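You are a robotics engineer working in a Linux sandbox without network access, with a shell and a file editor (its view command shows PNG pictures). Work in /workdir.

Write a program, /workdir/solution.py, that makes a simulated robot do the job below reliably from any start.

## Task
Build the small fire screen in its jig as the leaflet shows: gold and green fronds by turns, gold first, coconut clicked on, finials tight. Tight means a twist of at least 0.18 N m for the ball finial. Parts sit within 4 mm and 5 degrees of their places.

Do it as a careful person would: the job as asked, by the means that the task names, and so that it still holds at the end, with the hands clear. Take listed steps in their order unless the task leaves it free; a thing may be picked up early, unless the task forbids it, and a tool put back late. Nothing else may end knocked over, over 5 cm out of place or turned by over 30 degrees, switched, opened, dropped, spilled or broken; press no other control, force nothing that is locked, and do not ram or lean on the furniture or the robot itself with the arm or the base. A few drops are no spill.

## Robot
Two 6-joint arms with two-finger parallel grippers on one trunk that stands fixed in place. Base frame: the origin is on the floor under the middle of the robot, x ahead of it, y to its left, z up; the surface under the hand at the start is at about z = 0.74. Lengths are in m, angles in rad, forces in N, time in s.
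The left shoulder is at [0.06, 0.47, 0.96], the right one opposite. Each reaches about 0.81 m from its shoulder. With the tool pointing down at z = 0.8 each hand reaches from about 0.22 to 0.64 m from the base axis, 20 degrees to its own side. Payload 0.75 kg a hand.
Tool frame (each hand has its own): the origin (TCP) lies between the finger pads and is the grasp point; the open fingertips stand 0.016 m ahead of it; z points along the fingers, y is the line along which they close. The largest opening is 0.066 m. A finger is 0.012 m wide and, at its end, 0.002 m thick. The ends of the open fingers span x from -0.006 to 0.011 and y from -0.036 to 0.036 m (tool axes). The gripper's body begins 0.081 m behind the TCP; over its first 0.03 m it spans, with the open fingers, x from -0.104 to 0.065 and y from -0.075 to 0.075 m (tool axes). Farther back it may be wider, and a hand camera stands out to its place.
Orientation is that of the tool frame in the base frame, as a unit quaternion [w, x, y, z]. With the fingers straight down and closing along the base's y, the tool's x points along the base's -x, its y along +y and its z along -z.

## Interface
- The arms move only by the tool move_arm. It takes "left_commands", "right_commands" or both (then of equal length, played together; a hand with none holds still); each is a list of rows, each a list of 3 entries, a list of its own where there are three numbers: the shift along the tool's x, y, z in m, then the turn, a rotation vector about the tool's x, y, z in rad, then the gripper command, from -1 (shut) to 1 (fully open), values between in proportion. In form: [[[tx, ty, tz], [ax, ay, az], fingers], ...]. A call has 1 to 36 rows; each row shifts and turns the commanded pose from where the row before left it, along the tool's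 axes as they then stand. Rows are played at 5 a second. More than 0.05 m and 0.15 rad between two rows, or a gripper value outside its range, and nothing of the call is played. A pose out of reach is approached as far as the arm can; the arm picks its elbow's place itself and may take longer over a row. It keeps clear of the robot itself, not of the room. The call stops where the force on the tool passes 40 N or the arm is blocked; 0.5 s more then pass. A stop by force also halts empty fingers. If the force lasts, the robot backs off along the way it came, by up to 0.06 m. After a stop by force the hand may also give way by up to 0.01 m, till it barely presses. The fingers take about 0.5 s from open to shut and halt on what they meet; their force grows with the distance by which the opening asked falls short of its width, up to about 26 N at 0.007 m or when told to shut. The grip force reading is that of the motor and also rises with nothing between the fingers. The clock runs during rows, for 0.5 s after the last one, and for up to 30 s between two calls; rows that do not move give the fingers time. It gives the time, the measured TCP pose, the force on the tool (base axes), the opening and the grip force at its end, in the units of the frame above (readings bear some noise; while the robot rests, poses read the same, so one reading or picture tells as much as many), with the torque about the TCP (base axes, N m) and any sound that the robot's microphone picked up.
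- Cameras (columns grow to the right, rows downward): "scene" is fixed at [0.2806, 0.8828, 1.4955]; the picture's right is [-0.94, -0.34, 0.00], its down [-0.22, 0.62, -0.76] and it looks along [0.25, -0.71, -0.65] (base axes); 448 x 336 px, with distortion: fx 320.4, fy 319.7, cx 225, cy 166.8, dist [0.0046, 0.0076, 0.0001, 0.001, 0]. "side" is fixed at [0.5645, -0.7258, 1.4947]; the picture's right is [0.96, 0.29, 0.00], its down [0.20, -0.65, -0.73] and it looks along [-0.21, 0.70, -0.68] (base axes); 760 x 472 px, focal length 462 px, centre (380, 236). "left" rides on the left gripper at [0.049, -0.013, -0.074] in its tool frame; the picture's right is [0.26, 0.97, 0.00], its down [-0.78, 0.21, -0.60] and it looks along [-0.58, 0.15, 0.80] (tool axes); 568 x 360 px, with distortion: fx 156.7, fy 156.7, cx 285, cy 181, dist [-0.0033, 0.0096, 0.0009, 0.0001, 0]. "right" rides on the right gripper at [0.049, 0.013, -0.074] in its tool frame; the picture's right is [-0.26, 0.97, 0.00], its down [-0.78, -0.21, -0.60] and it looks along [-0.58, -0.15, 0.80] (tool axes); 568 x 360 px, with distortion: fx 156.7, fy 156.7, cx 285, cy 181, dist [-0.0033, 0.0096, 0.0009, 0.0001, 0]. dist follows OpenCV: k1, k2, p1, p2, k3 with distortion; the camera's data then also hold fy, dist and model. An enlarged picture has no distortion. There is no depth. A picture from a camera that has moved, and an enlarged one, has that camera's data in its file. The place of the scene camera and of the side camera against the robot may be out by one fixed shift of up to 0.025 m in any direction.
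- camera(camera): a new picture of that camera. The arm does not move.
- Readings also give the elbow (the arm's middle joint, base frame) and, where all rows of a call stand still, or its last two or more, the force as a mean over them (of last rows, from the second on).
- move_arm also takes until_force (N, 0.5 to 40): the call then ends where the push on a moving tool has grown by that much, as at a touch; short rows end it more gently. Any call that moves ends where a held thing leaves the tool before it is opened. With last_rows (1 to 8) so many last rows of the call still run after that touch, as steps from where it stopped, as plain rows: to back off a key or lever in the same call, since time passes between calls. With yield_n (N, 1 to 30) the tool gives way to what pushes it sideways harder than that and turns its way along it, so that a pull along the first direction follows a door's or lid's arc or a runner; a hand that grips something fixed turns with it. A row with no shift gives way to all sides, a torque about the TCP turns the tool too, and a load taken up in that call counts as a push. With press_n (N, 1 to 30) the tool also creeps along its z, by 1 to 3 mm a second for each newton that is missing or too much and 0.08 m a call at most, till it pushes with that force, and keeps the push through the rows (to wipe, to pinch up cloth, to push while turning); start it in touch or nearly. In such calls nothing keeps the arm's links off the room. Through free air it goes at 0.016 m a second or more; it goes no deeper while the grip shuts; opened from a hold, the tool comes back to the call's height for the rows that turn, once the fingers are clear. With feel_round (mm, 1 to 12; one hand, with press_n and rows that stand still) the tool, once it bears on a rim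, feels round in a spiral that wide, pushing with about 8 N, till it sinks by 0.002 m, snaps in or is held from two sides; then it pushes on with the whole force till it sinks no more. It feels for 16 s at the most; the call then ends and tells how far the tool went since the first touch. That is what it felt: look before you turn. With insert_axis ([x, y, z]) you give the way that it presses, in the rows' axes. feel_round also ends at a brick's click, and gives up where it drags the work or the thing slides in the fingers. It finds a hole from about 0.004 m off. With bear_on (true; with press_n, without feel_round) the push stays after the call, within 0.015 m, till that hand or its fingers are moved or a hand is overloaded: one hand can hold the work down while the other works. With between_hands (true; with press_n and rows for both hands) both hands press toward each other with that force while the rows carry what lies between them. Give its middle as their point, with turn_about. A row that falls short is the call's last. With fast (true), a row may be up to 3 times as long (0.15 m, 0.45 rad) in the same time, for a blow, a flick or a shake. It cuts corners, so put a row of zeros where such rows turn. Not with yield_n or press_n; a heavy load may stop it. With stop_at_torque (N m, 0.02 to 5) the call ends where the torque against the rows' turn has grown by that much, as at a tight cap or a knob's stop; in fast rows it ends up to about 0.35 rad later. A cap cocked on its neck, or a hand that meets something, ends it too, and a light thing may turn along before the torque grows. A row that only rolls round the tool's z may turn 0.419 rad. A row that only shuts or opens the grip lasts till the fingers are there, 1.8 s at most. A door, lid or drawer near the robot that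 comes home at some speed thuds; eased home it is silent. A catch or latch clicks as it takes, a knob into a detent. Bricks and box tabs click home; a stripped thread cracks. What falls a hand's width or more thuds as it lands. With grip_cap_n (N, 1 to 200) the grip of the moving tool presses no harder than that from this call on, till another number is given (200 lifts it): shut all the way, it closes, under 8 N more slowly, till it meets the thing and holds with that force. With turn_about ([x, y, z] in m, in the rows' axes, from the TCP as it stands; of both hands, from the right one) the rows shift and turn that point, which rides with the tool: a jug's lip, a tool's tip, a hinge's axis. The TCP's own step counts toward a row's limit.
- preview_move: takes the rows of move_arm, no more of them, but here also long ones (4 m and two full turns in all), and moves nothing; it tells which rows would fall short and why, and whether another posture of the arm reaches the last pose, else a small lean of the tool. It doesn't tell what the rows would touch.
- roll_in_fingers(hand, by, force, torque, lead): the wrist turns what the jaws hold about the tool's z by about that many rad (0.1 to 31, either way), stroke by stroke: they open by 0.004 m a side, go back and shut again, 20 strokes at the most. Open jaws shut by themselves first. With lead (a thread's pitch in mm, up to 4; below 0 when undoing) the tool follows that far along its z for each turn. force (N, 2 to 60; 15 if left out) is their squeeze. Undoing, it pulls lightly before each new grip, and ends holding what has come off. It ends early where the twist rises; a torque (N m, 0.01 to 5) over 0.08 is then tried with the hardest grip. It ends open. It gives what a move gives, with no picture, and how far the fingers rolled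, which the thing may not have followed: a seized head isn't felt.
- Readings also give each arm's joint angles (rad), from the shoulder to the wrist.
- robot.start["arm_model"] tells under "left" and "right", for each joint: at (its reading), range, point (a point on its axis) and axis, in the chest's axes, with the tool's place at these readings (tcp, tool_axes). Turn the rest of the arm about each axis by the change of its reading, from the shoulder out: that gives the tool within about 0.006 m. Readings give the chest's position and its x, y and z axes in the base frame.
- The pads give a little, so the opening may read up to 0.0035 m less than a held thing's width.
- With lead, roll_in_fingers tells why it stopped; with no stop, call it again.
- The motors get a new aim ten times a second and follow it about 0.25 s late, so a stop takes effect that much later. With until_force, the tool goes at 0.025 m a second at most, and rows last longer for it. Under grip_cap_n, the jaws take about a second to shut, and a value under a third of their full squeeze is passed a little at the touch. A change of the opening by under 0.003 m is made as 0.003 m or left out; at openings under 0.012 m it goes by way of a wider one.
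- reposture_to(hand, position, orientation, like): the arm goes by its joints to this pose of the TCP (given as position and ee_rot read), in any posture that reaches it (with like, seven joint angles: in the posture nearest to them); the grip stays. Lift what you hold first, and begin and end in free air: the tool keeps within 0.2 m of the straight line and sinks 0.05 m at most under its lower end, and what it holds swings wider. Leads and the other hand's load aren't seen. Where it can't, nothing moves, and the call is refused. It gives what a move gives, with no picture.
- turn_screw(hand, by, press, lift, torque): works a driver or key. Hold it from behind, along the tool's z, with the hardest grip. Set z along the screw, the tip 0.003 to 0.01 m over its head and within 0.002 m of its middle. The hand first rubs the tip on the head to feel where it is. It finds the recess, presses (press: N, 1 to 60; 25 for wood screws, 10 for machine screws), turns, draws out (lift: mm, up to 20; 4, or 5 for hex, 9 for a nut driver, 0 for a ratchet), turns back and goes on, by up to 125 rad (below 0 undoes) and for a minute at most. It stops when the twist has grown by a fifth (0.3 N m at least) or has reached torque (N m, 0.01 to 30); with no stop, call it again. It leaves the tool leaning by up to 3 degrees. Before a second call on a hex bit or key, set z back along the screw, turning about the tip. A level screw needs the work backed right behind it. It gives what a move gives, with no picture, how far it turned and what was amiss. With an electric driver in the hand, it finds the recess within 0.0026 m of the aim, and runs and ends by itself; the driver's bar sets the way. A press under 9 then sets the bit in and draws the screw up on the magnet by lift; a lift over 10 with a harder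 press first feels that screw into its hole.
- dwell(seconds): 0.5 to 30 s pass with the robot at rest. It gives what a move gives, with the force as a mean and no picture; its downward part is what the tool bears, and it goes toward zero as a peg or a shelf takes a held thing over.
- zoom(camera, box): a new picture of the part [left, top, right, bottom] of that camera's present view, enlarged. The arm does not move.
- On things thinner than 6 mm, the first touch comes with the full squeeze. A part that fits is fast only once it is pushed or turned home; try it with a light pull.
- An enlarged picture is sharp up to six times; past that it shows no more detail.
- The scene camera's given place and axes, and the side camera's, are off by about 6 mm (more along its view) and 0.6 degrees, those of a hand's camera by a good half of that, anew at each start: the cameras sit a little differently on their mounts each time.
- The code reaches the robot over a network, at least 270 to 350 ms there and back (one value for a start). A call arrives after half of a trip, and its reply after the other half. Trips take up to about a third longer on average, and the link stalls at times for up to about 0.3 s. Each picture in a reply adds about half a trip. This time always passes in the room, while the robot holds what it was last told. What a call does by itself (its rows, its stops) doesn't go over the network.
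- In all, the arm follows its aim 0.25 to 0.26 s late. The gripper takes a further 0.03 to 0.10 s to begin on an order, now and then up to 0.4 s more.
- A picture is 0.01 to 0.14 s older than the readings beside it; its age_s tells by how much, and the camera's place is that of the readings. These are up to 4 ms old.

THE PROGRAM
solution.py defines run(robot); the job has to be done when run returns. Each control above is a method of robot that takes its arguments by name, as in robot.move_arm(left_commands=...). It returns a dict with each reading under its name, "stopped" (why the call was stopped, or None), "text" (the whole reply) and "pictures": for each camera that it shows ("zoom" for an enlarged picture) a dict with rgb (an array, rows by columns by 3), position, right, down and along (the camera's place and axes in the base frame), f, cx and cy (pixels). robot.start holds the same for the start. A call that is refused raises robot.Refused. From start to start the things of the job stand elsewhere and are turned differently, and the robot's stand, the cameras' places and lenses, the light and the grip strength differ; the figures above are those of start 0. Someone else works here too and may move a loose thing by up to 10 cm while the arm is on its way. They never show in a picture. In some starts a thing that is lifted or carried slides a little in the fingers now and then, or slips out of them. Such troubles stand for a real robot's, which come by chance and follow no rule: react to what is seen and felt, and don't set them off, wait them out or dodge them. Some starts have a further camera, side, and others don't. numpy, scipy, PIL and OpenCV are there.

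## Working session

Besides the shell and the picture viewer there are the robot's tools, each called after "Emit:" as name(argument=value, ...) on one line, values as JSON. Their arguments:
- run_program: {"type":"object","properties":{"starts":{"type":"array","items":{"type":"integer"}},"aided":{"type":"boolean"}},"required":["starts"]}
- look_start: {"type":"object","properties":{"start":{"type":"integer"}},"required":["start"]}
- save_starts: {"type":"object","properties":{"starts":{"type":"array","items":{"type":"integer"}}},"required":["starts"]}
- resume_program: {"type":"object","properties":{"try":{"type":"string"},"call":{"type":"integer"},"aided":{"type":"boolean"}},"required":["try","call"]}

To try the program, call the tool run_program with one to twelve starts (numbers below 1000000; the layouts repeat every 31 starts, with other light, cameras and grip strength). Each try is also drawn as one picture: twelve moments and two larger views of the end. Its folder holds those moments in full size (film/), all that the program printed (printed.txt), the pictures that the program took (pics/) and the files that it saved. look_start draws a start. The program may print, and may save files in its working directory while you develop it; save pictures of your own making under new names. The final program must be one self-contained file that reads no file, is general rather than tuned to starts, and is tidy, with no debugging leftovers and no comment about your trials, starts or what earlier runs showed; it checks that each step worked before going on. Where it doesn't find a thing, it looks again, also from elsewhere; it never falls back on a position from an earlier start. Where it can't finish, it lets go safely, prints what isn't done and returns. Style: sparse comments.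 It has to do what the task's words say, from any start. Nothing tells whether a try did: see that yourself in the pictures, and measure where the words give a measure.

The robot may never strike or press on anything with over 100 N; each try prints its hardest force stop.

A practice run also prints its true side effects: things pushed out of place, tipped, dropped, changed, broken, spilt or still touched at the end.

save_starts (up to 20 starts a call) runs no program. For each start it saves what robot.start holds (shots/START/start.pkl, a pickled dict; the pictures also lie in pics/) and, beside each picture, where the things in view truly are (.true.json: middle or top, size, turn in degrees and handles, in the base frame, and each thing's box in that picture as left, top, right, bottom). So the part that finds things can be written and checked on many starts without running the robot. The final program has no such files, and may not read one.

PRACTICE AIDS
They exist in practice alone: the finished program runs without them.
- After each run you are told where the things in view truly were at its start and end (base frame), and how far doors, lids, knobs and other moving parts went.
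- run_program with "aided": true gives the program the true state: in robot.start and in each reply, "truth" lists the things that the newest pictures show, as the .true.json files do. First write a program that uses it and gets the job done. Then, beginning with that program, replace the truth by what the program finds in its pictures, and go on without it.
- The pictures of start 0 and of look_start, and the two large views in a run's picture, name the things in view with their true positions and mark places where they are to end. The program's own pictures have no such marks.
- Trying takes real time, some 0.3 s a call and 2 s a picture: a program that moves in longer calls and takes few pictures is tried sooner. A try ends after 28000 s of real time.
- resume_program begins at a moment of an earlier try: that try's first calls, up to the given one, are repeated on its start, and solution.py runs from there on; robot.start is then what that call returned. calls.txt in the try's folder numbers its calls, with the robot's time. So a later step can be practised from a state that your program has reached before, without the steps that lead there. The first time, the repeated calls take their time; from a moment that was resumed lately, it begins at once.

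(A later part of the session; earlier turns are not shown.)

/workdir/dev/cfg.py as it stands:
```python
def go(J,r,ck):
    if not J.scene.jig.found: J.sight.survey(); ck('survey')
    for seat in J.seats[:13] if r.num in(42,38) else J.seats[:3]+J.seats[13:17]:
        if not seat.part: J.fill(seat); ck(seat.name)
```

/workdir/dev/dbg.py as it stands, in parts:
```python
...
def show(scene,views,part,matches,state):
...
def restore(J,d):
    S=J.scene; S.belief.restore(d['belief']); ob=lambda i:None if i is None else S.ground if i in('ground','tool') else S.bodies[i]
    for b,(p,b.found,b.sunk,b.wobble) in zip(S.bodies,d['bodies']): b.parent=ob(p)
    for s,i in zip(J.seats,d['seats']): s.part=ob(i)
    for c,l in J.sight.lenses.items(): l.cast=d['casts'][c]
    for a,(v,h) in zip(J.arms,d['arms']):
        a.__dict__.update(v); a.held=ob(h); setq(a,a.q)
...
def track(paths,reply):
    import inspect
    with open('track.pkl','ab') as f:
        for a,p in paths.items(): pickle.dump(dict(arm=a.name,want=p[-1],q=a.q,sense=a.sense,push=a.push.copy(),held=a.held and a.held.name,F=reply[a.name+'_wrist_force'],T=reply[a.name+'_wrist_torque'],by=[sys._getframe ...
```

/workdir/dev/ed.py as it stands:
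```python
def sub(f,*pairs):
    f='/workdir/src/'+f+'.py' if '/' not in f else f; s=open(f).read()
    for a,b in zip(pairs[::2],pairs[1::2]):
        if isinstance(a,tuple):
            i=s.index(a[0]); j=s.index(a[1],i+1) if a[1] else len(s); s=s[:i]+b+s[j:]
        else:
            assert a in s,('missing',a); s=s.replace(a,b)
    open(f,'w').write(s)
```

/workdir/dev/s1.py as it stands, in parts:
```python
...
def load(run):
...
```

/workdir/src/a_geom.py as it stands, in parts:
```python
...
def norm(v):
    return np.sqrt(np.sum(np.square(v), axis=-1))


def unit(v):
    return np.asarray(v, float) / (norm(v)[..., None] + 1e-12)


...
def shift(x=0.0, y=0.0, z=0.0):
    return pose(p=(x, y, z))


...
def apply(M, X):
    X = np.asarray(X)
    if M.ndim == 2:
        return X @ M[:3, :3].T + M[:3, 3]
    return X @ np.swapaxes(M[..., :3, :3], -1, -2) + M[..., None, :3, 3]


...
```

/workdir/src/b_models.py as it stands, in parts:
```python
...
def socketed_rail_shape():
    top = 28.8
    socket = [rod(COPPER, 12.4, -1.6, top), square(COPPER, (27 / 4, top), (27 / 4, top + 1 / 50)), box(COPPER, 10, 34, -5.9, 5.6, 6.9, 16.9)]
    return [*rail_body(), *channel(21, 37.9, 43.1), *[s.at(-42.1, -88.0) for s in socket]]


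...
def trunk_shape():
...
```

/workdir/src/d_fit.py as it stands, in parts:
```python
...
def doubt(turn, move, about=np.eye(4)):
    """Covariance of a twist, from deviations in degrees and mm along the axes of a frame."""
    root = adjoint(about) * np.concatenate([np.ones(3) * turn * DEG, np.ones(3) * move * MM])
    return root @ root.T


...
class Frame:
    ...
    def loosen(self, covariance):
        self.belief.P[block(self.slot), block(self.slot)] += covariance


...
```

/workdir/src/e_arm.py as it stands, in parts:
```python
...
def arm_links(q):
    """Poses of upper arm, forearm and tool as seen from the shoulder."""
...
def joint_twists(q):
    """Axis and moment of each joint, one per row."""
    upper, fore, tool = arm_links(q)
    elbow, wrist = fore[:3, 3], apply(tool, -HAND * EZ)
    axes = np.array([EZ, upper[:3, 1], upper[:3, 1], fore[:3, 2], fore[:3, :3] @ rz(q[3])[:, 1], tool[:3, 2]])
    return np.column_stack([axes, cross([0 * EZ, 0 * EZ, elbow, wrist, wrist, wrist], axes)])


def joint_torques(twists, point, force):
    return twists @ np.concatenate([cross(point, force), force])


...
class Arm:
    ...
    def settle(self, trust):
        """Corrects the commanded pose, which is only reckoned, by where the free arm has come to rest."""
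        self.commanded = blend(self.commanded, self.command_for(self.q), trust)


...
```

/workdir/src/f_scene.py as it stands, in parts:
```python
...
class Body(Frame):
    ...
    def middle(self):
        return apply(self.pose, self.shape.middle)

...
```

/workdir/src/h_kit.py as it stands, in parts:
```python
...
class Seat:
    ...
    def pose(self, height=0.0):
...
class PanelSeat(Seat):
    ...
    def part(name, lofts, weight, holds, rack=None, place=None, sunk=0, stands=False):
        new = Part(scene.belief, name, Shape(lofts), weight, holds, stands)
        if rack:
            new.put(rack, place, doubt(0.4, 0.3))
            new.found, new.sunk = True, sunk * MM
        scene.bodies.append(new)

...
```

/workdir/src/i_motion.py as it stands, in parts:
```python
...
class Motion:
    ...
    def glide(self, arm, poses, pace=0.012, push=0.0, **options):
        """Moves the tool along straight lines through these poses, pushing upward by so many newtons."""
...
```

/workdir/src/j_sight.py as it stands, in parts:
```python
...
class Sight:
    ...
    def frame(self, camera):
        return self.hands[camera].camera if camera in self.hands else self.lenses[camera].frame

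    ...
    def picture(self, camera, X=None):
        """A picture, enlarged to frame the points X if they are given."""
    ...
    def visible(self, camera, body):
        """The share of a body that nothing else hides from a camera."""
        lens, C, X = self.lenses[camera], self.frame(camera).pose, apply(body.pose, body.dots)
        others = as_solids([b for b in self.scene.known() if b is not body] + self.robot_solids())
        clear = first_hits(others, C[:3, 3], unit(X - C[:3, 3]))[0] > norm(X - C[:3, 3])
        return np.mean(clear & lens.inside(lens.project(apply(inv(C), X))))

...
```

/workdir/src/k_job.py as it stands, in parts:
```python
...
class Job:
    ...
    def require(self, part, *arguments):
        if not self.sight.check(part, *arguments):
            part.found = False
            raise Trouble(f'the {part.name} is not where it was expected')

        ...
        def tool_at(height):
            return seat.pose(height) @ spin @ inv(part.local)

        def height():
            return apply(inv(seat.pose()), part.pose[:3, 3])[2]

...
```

View /workdir/v/a.jpg

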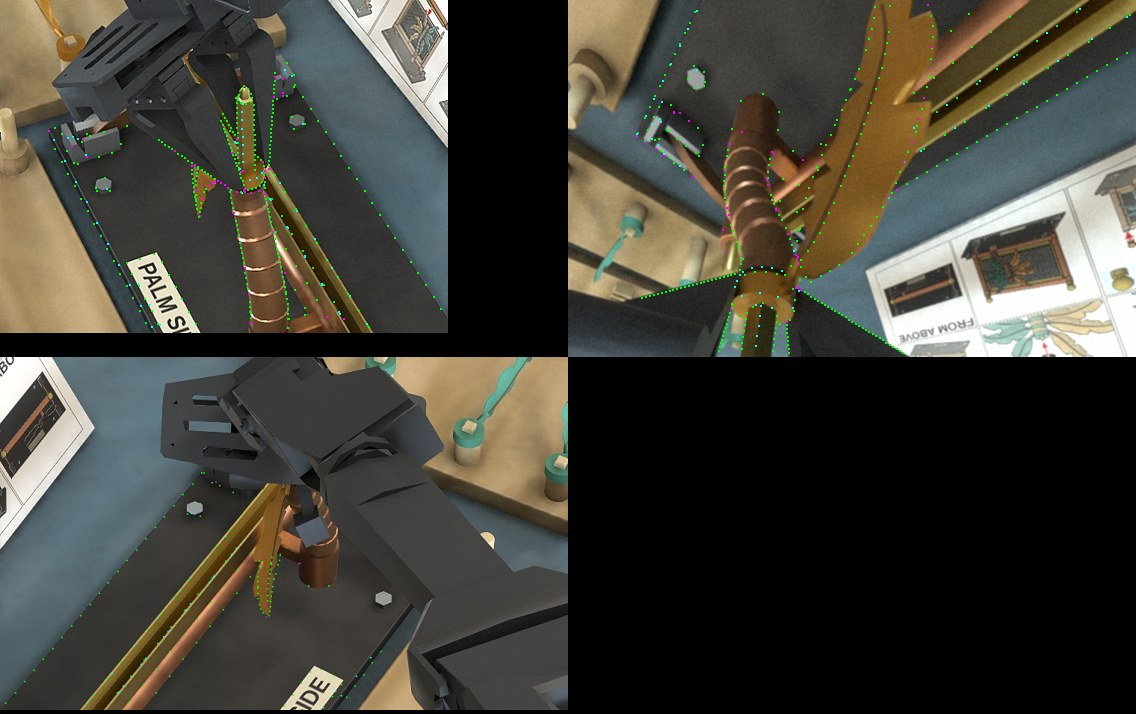

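```bash
cd /workdir/dev; cat > w1.py <<'E'
from lib import *
def tracks(d):
    out=[];f=open(d+'/track.pkl','rb')
    try:
        while 1: out.append(pickle.load(f))
    except EOFError: return out
if __name__=='__main__':
  W={}
  for d in sorted(sum([glob.glob(f'/workdir/runs/{p}*') for p in sys.argv[1:]],[])):
    T=tracks(d)
    for arm in('left','right'):
        R=[t for t in T if t['arm']==arm and (t['by'][0] in('travel','sweep') or t['by'][1] in('home_in','let_go'))]
        e=np.array([t['q']-t['want'] for t in R])*1e3; s=np.array([t['sense'] for t in R]); k=(e*s).sum(0)/(s*s).sum(0)
        if len(W)<12 and '009' in d: print(d[-2:],arm[0],len(R),'over',k.round(1),'sd',(e-k*s).std(0).round(1),'lag1',(np.sum((e-k*s)[1:]*(e-k*s)[:-1],0)/np.sum((e-k*s)**2,0)).round(1))
        for t in R:
            tw=joint_twists(t['q']); tip=arm_links(t['q'])[2][:3,3]; tau=joint_torques(tw,tip,np.array(t['F']))+tw[:,:3]@t['T']; g=joint_torques(tw,tip,-EZ)
            W.setdefault(str(t['held']),[]).append((tau[1:3]+t['sense'][1:3]*[1.3,1.2])@g[1:3]/(g[1:3]@g[1:3]))
  for k,v in W.items(): print(k,len(v),round(np.mean(v),2),round(np.std(v),2),end='; ')
E
python w1.py 009
```

```text
31 l 21 over [-0.5 -0.2  0.4  1.5  0.8  0.7] sd [2.6 3.2 5.  3.7 4.2 3.9] lag1 [ 0.  -0.2 -0.3 -0.  -0.   0.3]
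31 r 15 over [ 1.4  0.2 -1.3  0.   0.8  0.9] sd [2.5 2.4 2.6 2.  2.6 2.3] lag1 [ 0.2 -0.1 -0.3  0.1 -0.1 -0.1]
34 l 25 over [-2.4 -3.7  0.2  0.3  1.6  1.1] sd [ 7.3 10.1  3.7  3.6  3.3  4.5] lag1 [-0.  -0.1  0.2 -0.   0.1  0.1]
34 r 16 over [ 1.9 -0.2  0.8 -0.3  1.1  1.2] sd [3.3 3.1 5.  4.2 4.9 4.1] lag1 [-0.   0.1 -0.   0.1 -0.3 -0.2]
38 l 29 over [-0.6  0.1 -0.3  0.2  0.6  1.1] sd [1.9 2.9 4.  4.9 3.1 4.2] lag1 [ 0.3  0.4  0.  -0.2  0.2  0.1]
38 r 27 over [ 3.  -0.9  0.2  0.1  1.2  2.1] sd [ 5.2  6.4  5.2 13.   3.6 14. ] lag1 [ 0.1  0.3 -0.2 -0.5 -0.1 -0.3]
42 l 22 over [ 0.  -4.2  2.5  0.1  3.1 -1.1] sd [ 2.2 11.3  5.3  3.8  3.7  5.2] lag1 [-0.2 -0.  -0.4 -0.6 -0.1 -0.6]
42 r 20 over [-0.3  0.1  1.1  3.2 -1.2  2.7] sd [5.3 3.  3.3 5.8 5.2 7.2] lag1 [ 0.2 -0.5  0.1  0.2 -0.2  0.3]
None 109 -0.26 1.84; foot 23 2.27 1.68; socketed rail 27 4.2 2.38; trunk 7 0.42 1.51; drooping gold frond 9 1.43 1.29; 
```

```bash
cd /workdir/src; grep -h "find \(coco\|finial\)" ../runs/009*/log.txt | sed -E 's/array//g; s/ +/ /g' | cut -c1-130 | head -12; PYTHONPATH=../dev python - <<'E'
from ed import sub
sub('h_kit',"at(z=42.7), 1, 52","at(z=44.2), 1, 50","at(z=66.9), 18, 28","at(z=68.4), 18, 26","29.9, 97.8, 170.4","29.9, 100.0, 170.4","socketed_rail_shape(), 3.8","socketed_rail_shape(), 4.0","trunk_shape(), 1.8","trunk_shape(), 1.4")
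sub('i_motion',"        arm.settle(0.5)\n\n    def line","        arm.settle(0.35)\n\n    def line")
sub('j_sight',
("    def close_ups(","        if isinstance(part.parent"),'''    def best_cameras(self, body):
        """The cameras that see a body, each next one adding the most to those before it."""
        gains, known, order = {}, 0.03 * np.eye(3), []
        for camera, lens in self.lenses.items():
            share, line = self.visible(camera, body), body.middle - self.frame(camera).pose[:3, 3]
            if share > 0.15:
                gains[camera] = share ** 2 * (np.eye(3) - np.outer(unit(line), unit(line))) / (1 + 400 * norm(line) / lens.f)
        while gains:
            order.append(max(gains, key=lambda c: np.linalg.det(known + gains[c])))
            known = known + gains.pop(order[-1])
        return order

    def close_ups(self, cameras, X, margin):
        X = (X[:, None] + margin * np.concatenate([np.eye(3), -np.eye(3)])).reshape(-1, 3)
        return [self.picture(camera, X) for camera in cameras]

    def check(self, part, slack, count=2, hosts=(), around=()):
        """Measures a part anew, which may have shifted by slack (degrees, mm); false if it is not seen there."""
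        scene, bodies, cameras, views = self.scene, [part], self.best_cameras(part), []
        X = np.concatenate([apply(M, part.dots) for M in (part.pose, *around)])
''',
("        for widen in (1, 3):","    def overview"),'''        for widen, more, wanted in ((1, cameras[:count], 0.68), (4, cameras[count:], MATCHED)):
            views += self.close_ups(more, X, 0.015 * widen ** 0.5)
            for k in sorted({widen, 1}, reverse=True):
                part.loosen(k ** 2 * doubt(*slack, shift(*part.balance)))
                matches = scene.fit(views, bodies, 24 * k)
            share, length = matches[part]
            show(scene, views, part, matches, state)  #dev
            if share > wanted and length > 80:
                return True
            scene.belief.restore(state)
        return False

''',
"self.close_ups(part, part.middle[None]","self.close_ups(self.best_cameras(part)[:3], part.middle[None]")
sub('k_job',
"(1.5, 1), hosts, [leg.target])","(1.5, 1), 3, hosts, [leg.target])",
"(0.3, 0.3), hosts, [seat","(0.5, 0.3), 2, hosts, [seat",
"self.require(part, (1, 0.7), hosts)","self.require(part, (1, 0.7), 2, hosts)",
("            if height() < 0.7 * MM or","        else:\n            motion.glide(arm, [tool_at(seat.depth + 10"),'''            if height() < MM + 2 * MM * stalls or stalls > 1:
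                motion.glide(arm, [tool_at(height())])
                self.require(part, (1.5, 1), 2, hosts)
                if height() < 1.5 * MM + stalls * MM or seat.name in ('finial', 'coconut'):
                    break
''')
E
cd ../dev; sed -i 's/J.seats\[13:17\]/J.seats[13:19]/' cfg.py; rm -rf ../runs/008*/pics ../runs/00[4569]*/film
```

```text
[34 24s c11] find finial [([ 0.97, 1224. ]), ([ 0.97, 1228. ]), ([ 0.97, 1236. ])] [(3.7, [374, -184, 740]), (3.6, [375, -185, 741
[38 24s c12] find finial [([ 0.96, 1107.07]), ([ 0.4, 1213.9]), ([ 0.95, 1099.21])] [(2.9, [320, -122, 738]), (2.8, [321, -126, 77
[42 24s c13] find coconut [([0., 0.]), ([ 0.67, 12. ]), ([ 0.12, 804. ])] [(0.0, [518, 168, 750]), (0.0, [499, 137, 763])]
[46 24s c13] find coconut [([ 0.75, 48. ]), ([ 0.6, 40. ]), ([ 0.14, 816. ])] [(0.1, [511, 162, 757]), (0.1, [492, 127, 771])]
[50 24s c14] find coconut [([ 0.61, 816. ]), ([ 0.64, 796. ]), ([ 0.62, 796. ])] [(1.9, [308, -195, 761]), (1.9, [307, -196, 762])
[34 24s c11] find finial [([ 0.97, 1226. ]), ([ 0.96, 1242.18]), ([ 0.97, 1217.45])] [(3.5, [307, -149, 738]), (3.4, [307, -148, 7
[38 24s c12] find finial [([ 0.95, 1218.16]), ([ 0.96, 1199.82]), ([ 0.96, 1203.93])] [(3.7, [339, -244, 738]), (3.6, [338, -244, 
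[41 24s c13] find coconut [([ 0.64, 716. ]), ([ 0.59, 704. ]), ([ 0.44, 708. ])] [(1.7, [277, -266, 762]), (1.7, [278, -268, 760])
[33 23s c11] find finial [([ 0.42, 980. ]), ([ 0.65, 1000. ]), ([ 0.66, 996. ])] [(2.8, [332, -53, 780]), (2.8, [336, -52, 738])]
[36 23s c12] find finial [([ 0.97, 632. ]), ([ 0.96, 624. ]), ([ 0.97, 636. ])] [(2.6, [323, -192, 738]), (2.6, [321, -185, 740])]
[39 23s c13] find coconut [([ 0.61, 512. ]), ([ 0.6, 520. ]), ([ 0.29, 572. ])] [(1.9, [299, -248, 754]), (1.8, [301, -251, 751])]
[29 23s c10] find finial [([ 0.93, 1111.55]), ([ 0.95, 1040. ]), ([ 0.39, 1166.1 ])] [(2.7, [344, -195, 740]), (2.7, [337, -137, 7
```

Emit:
run_program(starts=[42,38,34,31], aided=true)

```text
start 42: the program ran to its end; ended at 507 s after 306 calls; force stops 0; side effects: none; picture: runs/010_start42/film.png
truly, at the start (base frame, m): socketed copper rail middle [0.379, 0.119, 0.796], turned -89.0 degrees; plain copper rail middle [0.31, 0.118, 0.782], turned -89.0 degrees; arched foot middle [0.434, -0.324, 0.805], turned 75.0 degrees; copper upright middle [0.544, -0.315, 0.875], turned -94.0 degrees; arched foot middle [0.38, -0.452, 0.787], turned -77.0 degrees; copper upright middle [0.591, -0.373, 0.875], turned -94.0 degrees; brass mesh panel middle [0.447, 0.601, 0.859], turned -14.0 degrees; palm trunk middle [0.332, 0.456, 0.768], turned -88.0 degrees; drooping gold frond middle [0.58, 0.38, 0.813], turned -87.0 degrees; arching gold frond middle [0.514, 0.401, 0.799], turned -87.0 degrees; rising gold frond middle [0.443, 0.4, 0.794], turned -87.0 degrees; upright gold frond middle [0.379, 0.378, 0.816], turned -87.0 degrees; drooping green frond middle [0.608, -0.161, 0.813], turned -91.0 degrees; arching green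 frond middle [0.542, -0.183, 0.799], turned -92.0 degrees; rising green frond middle [0.471, -0.185, 0.794], turned -92.0 degrees; upright green frond middle [0.407, -0.165, 0.816], turned -92.0 degrees
truly, at the end (base frame, m): socketed copper rail middle [0.513, 0.11, 0.814], turned -90.0 degrees; plain copper rail middle [0.31, 0.118, 0.782], turned -89.0 degrees; arched foot middle [0.535, 0.27, 0.797], turned -90.0 degrees; copper upright middle [0.544, -0.315, 0.875], turned -94.0 degrees; arched foot middle [0.535, -0.05, 0.797], turned 90.0 degrees; copper upright middle [0.591, -0.373, 0.875], turned -94.0 degrees; brass mesh panel middle [0.447, 0.601, 0.859], turned -14.0 degrees; palm trunk middle [0.491, 0.037, 0.894], turned -90.0 degrees; drooping gold frond middle [0.489, 0.079, 0.885], turned -89.0 degrees; arching gold frond middle [0.492, 0.1, 0.919], turned -90.0 degrees; rising gold frond middle [0.442, 0.4, 0.794], turned -87.0 degrees; upright gold frond middle [0.379, 0.379, 0.816], turned -87.0 degrees; drooping green frond middle [0.489, 0.028, 0.893], turned -91.0 degrees; arching green frond middle [0.543, -0.182, 0.799], turned -92.0 degrees; rising green frond middle [0.472, -0.184, 0.794], turned -92.0 degrees; upright green frond middle [0.408, -0.164, 0.816], turned -92.0 degrees

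start 38: the program ran to its end; ended at 365 s after 222 calls; force stops 0; side effects: none; picture: runs/010_start38/film.png
truly, at the start (base frame, m): socketed copper rail middle [0.389, 0.16, 0.796], turned -90.0 degrees; plain copper rail middle [0.32, 0.16, 0.782], turned -90.0 degrees; arched foot middle [0.48, -0.379, 0.796], turned 113.0 degrees; copper upright middle [0.59, -0.269, 0.875], turned -84.0 degrees; arched foot middle [0.578, -0.371, 0.796], turned 4.0 degrees; copper upright middle [0.645, -0.319, 0.875], turned -84.0 degrees; brass mesh panel middle [0.446, 0.6, 0.859], turned -6.0 degrees; palm trunk middle [0.46, 0.236, 0.764], turned 167.0 degrees; drooping gold frond middle [0.615, 0.411, 0.813], turned -90.0 degrees; arching gold frond middle [0.55, 0.435, 0.799], turned -90.0 degrees; rising gold frond middle [0.479, 0.439, 0.794], turned -90.0 degrees; upright gold frond middle [0.414, 0.421, 0.816], turned -90.0 degrees; drooping green frond middle [0.61, -0.109, 0.813], turned -86.0 degrees; arching green frond middle [0.547, -0.138, 0.799], turned -86.0 degrees; rising green frond middle [0.476, -0.147, 0.794], turned -86.0 degrees; upright green frond middle [0.41, -0.133, 0.816], turned -86.0 degrees
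truly, at the end (base frame, m): socketed copper rail middle [0.513, 0.16, 0.814], turned -90.0 degrees; plain copper rail middle [0.32, 0.16, 0.782], turned -90.0 degrees; arched foot middle [0.535, 0.0, 0.797], turned 90.0 degrees; copper upright middle [0.59, -0.269, 0.875], turned -84.0 degrees; arched foot middle [0.535, 0.32, 0.797], turned 90.0 degrees; copper upright middle [0.645, -0.319, 0.875], turned -84.0 degrees; brass mesh panel middle [0.446, 0.6, 0.859], turned -6.0 degrees; palm trunk middle [0.492, 0.087, 0.894], turned -90.0 degrees; drooping gold frond middle [0.491, 0.125, 0.884], turned -90.0 degrees; arching gold frond middle [0.55, 0.435, 0.799], turned -90.0 degrees; rising gold frond middle [0.479, 0.439, 0.794], turned -90.0 degrees; upright gold frond middle [0.414, 0.421, 0.816], turned -90.0 degrees; drooping green frond middle [0.356, -0.387, 0.743], turned -19.0 degrees; arching green frond middle [0.547, -0.138, 0.799], turned -86.0 degrees; rising green frond middle [0.476, -0.147, 0.794], turned -86.0 degrees; upright green frond middle [0.411, -0.133, 0.816], turned -86.0 degrees
/workdir/src/g_plan.py:217: RuntimeWarning: divide by zero encountered in divide
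  pair += np.where((room > 1) & (grips.arm[a, None] != grips.arm[b]), 6 / room ** 3, np.inf)

start 34: the program ran to its end; ended at 414 s after 264 calls; force stops 0; side effects: fs mesh is still touched; picture: runs/010_start34/film.png
truly, at the start (base frame, m): socketed copper rail middle [0.374, 0.106, 0.796], turned -91.0 degrees; plain copper rail middle [0.305, 0.107, 0.782], turned -91.0 degrees; arched foot middle [0.436, -0.377, 0.805], turned -69.0 degrees; copper upright middle [0.562, -0.328, 0.875], turned -69.0 degrees; arched foot middle [0.521, -0.454, 0.796], turned 146.0 degrees; copper upright middle [0.628, -0.361, 0.875], turned -69.0 degrees; brass mesh panel middle [0.444, 0.559, 0.859], turned 9.0 degrees; palm trunk middle [0.462, 0.12, 0.76], turned -168.0 degrees; drooping gold frond middle [0.598, 0.369, 0.813], turned -90.0 degrees; arching gold frond middle [0.533, 0.393, 0.799], turned -90.0 degrees; rising gold frond middle [0.462, 0.397, 0.794], turned -90.0 degrees; upright gold frond middle [0.397, 0.379, 0.816], turned -90.0 degrees; drooping green frond middle [0.599, -0.156, 0.813], turned -90.0 degrees; arching green frond middle [0.534, -0.18, 0.799], turned -90.0 degrees; rising green frond middle [0.463, -0.183, 0.794], turned -90.0 degrees; upright green frond middle [0.398, -0.165, 0.816], turned -90.0 degrees
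truly, at the end (base frame, m): socketed copper rail middle [0.513, 0.11, 0.814], turned -90.0 degrees; plain copper rail middle [0.305, 0.107, 0.782], turned -91.0 degrees; arched foot middle [0.535, 0.27, 0.797], turned -90.0 degrees; copper upright middle [0.535, 0.27, 0.935], turned -171.0 degrees; arched foot middle [0.535, -0.05, 0.797], turned -90.0 degrees; copper upright middle [0.535, -0.05, 0.935], turned 6.0 degrees; brass mesh panel middle [0.368, 0.704, 0.858], turned 135.0 degrees; palm trunk middle [0.462, 0.12, 0.76], turned -168.0 degrees; drooping gold frond middle [0.598, 0.369, 0.813], turned -90.0 degrees; arching gold frond middle [0.533, 0.393, 0.799], turned -90.0 degrees; rising gold frond middle [0.462, 0.397, 0.794], turned -90.0 degrees; upright gold frond middle [0.397, 0.379, 0.816], turned -90.0 degrees; drooping green frond middle [0.599, -0.156, 0.813], turned -90.0 degrees; arching green frond middle [0.534, -0.18, 0.799], turned -90.0 degrees; rising green frond middle [0.463, -0.183, 0.794], turned -90.0 degrees; upright green frond middle [0.398, -0.165, 0.816], turned -90.0 degrees
/workdir/src/g_plan.py:217: RuntimeWarning: divide by zero encountered in divide
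  pair += np.where((room > 1) & (grips.arm[a, None] != grips.arm[b]), 6 / room ** 3, np.inf)

start 31: the program ran to its end; ended at 486 s after 325 calls; force stops 0; side effects: fs top is still touched; picture: runs/010_start31/film.png
truly, at the start (base frame, m): socketed copper rail middle [0.369, 0.1, 0.796], turned -90.0 degrees; plain copper rail middle [0.3, 0.1, 0.782], turned -90.0 degrees; arched foot middle [0.414, -0.329, 0.805], turned -94.0 degrees; copper upright middle [0.548, -0.339, 0.875], turned -94.0 degrees; arched foot middle [0.45, -0.419, 0.796], turned 96.0 degrees; copper upright middle [0.594, -0.397, 0.875], turned -94.0 degrees; brass mesh panel middle [0.543, 0.59, 0.859], turned 0.0 degrees; palm trunk middle [0.489, 0.145, 0.76], turned -179.0 degrees; drooping gold frond middle [0.572, 0.363, 0.813], turned -92.0 degrees; arching gold frond middle [0.508, 0.389, 0.799], turned -92.0 degrees; rising gold frond middle [0.437, 0.395, 0.794], turned -92.0 degrees; upright gold frond middle [0.372, 0.379, 0.816], turned -92.0 degrees; drooping green frond middle [0.647, -0.175, 0.813], turned -94.0 degrees; arching green frond middle [0.581, -0.194, 0.799], turned -94.0 degrees; rising green frond middle [0.509, -0.193, 0.794], turned -94.0 degrees; upright green frond middle [0.446, -0.171, 0.816], turned -94.0 degrees
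truly, at the end (base frame, m): socketed copper rail middle [0.515, 0.111, 0.815], turned -90.0 degrees; plain copper rail middle [0.541, 0.127, 1.058], turned 89.0 degrees; arched foot middle [0.536, 0.271, 0.799], turned 90.0 degrees; copper upright middle [0.541, 0.278, 0.938], turned 129.0 degrees; arched foot middle [0.535, -0.049, 0.797], turned 90.0 degrees; copper upright middle [0.536, -0.049, 0.936], turned -122.0 degrees; brass mesh panel middle [0.392, 0.115, 0.804], turned -91.0 degrees; palm trunk middle [0.489, 0.145, 0.76], turned -179.0 degrees; drooping gold frond middle [0.572, 0.363, 0.813], turned -92.0 degrees; arching gold frond middle [0.508, 0.389, 0.799], turned -92.0 degrees; rising gold frond middle [0.437, 0.395, 0.794], turned -92.0 degrees; upright gold frond middle [0.372, 0.379, 0.816], turned -92.0 degrees; drooping green frond middle [0.647, -0.175, 0.813], turned -94.0 degrees; arching green frond middle [0.581, -0.194, 0.799], turned -94.0 degrees; rising green frond middle [0.509, -0.193, 0.794], turned -94.0 degrees; upright green frond middle [0.446, -0.171, 0.816], turned -94.0 degrees
```

```bash
cd /workdir; ./st 010 9
```

```text
31: 7  | 236 a move was stopped: stopped in row 4 (left hand): arm wa;292 plain rail does not go in;320 plain rail does not go in;325 left arm cannot follow a straight line;
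34: 6  | 145 socketed rail does not go in;252 a move was stopped: stopped in row 6 (left hand): arm wa;258 a move was stopped: stopped in row 5 (left hand): arm wa;264 panel is not where it was expected;
38: 6  | 40 no grip brings foot to its place;222 no grip brings drooping green frond to its place;222 no grip brings drooping green frond to its place;
42: 8  | 152 trunk has moved;292 fingers missed arching green frond;299 fingers missed arching green frond;306 fingers missed arching green frond;
```

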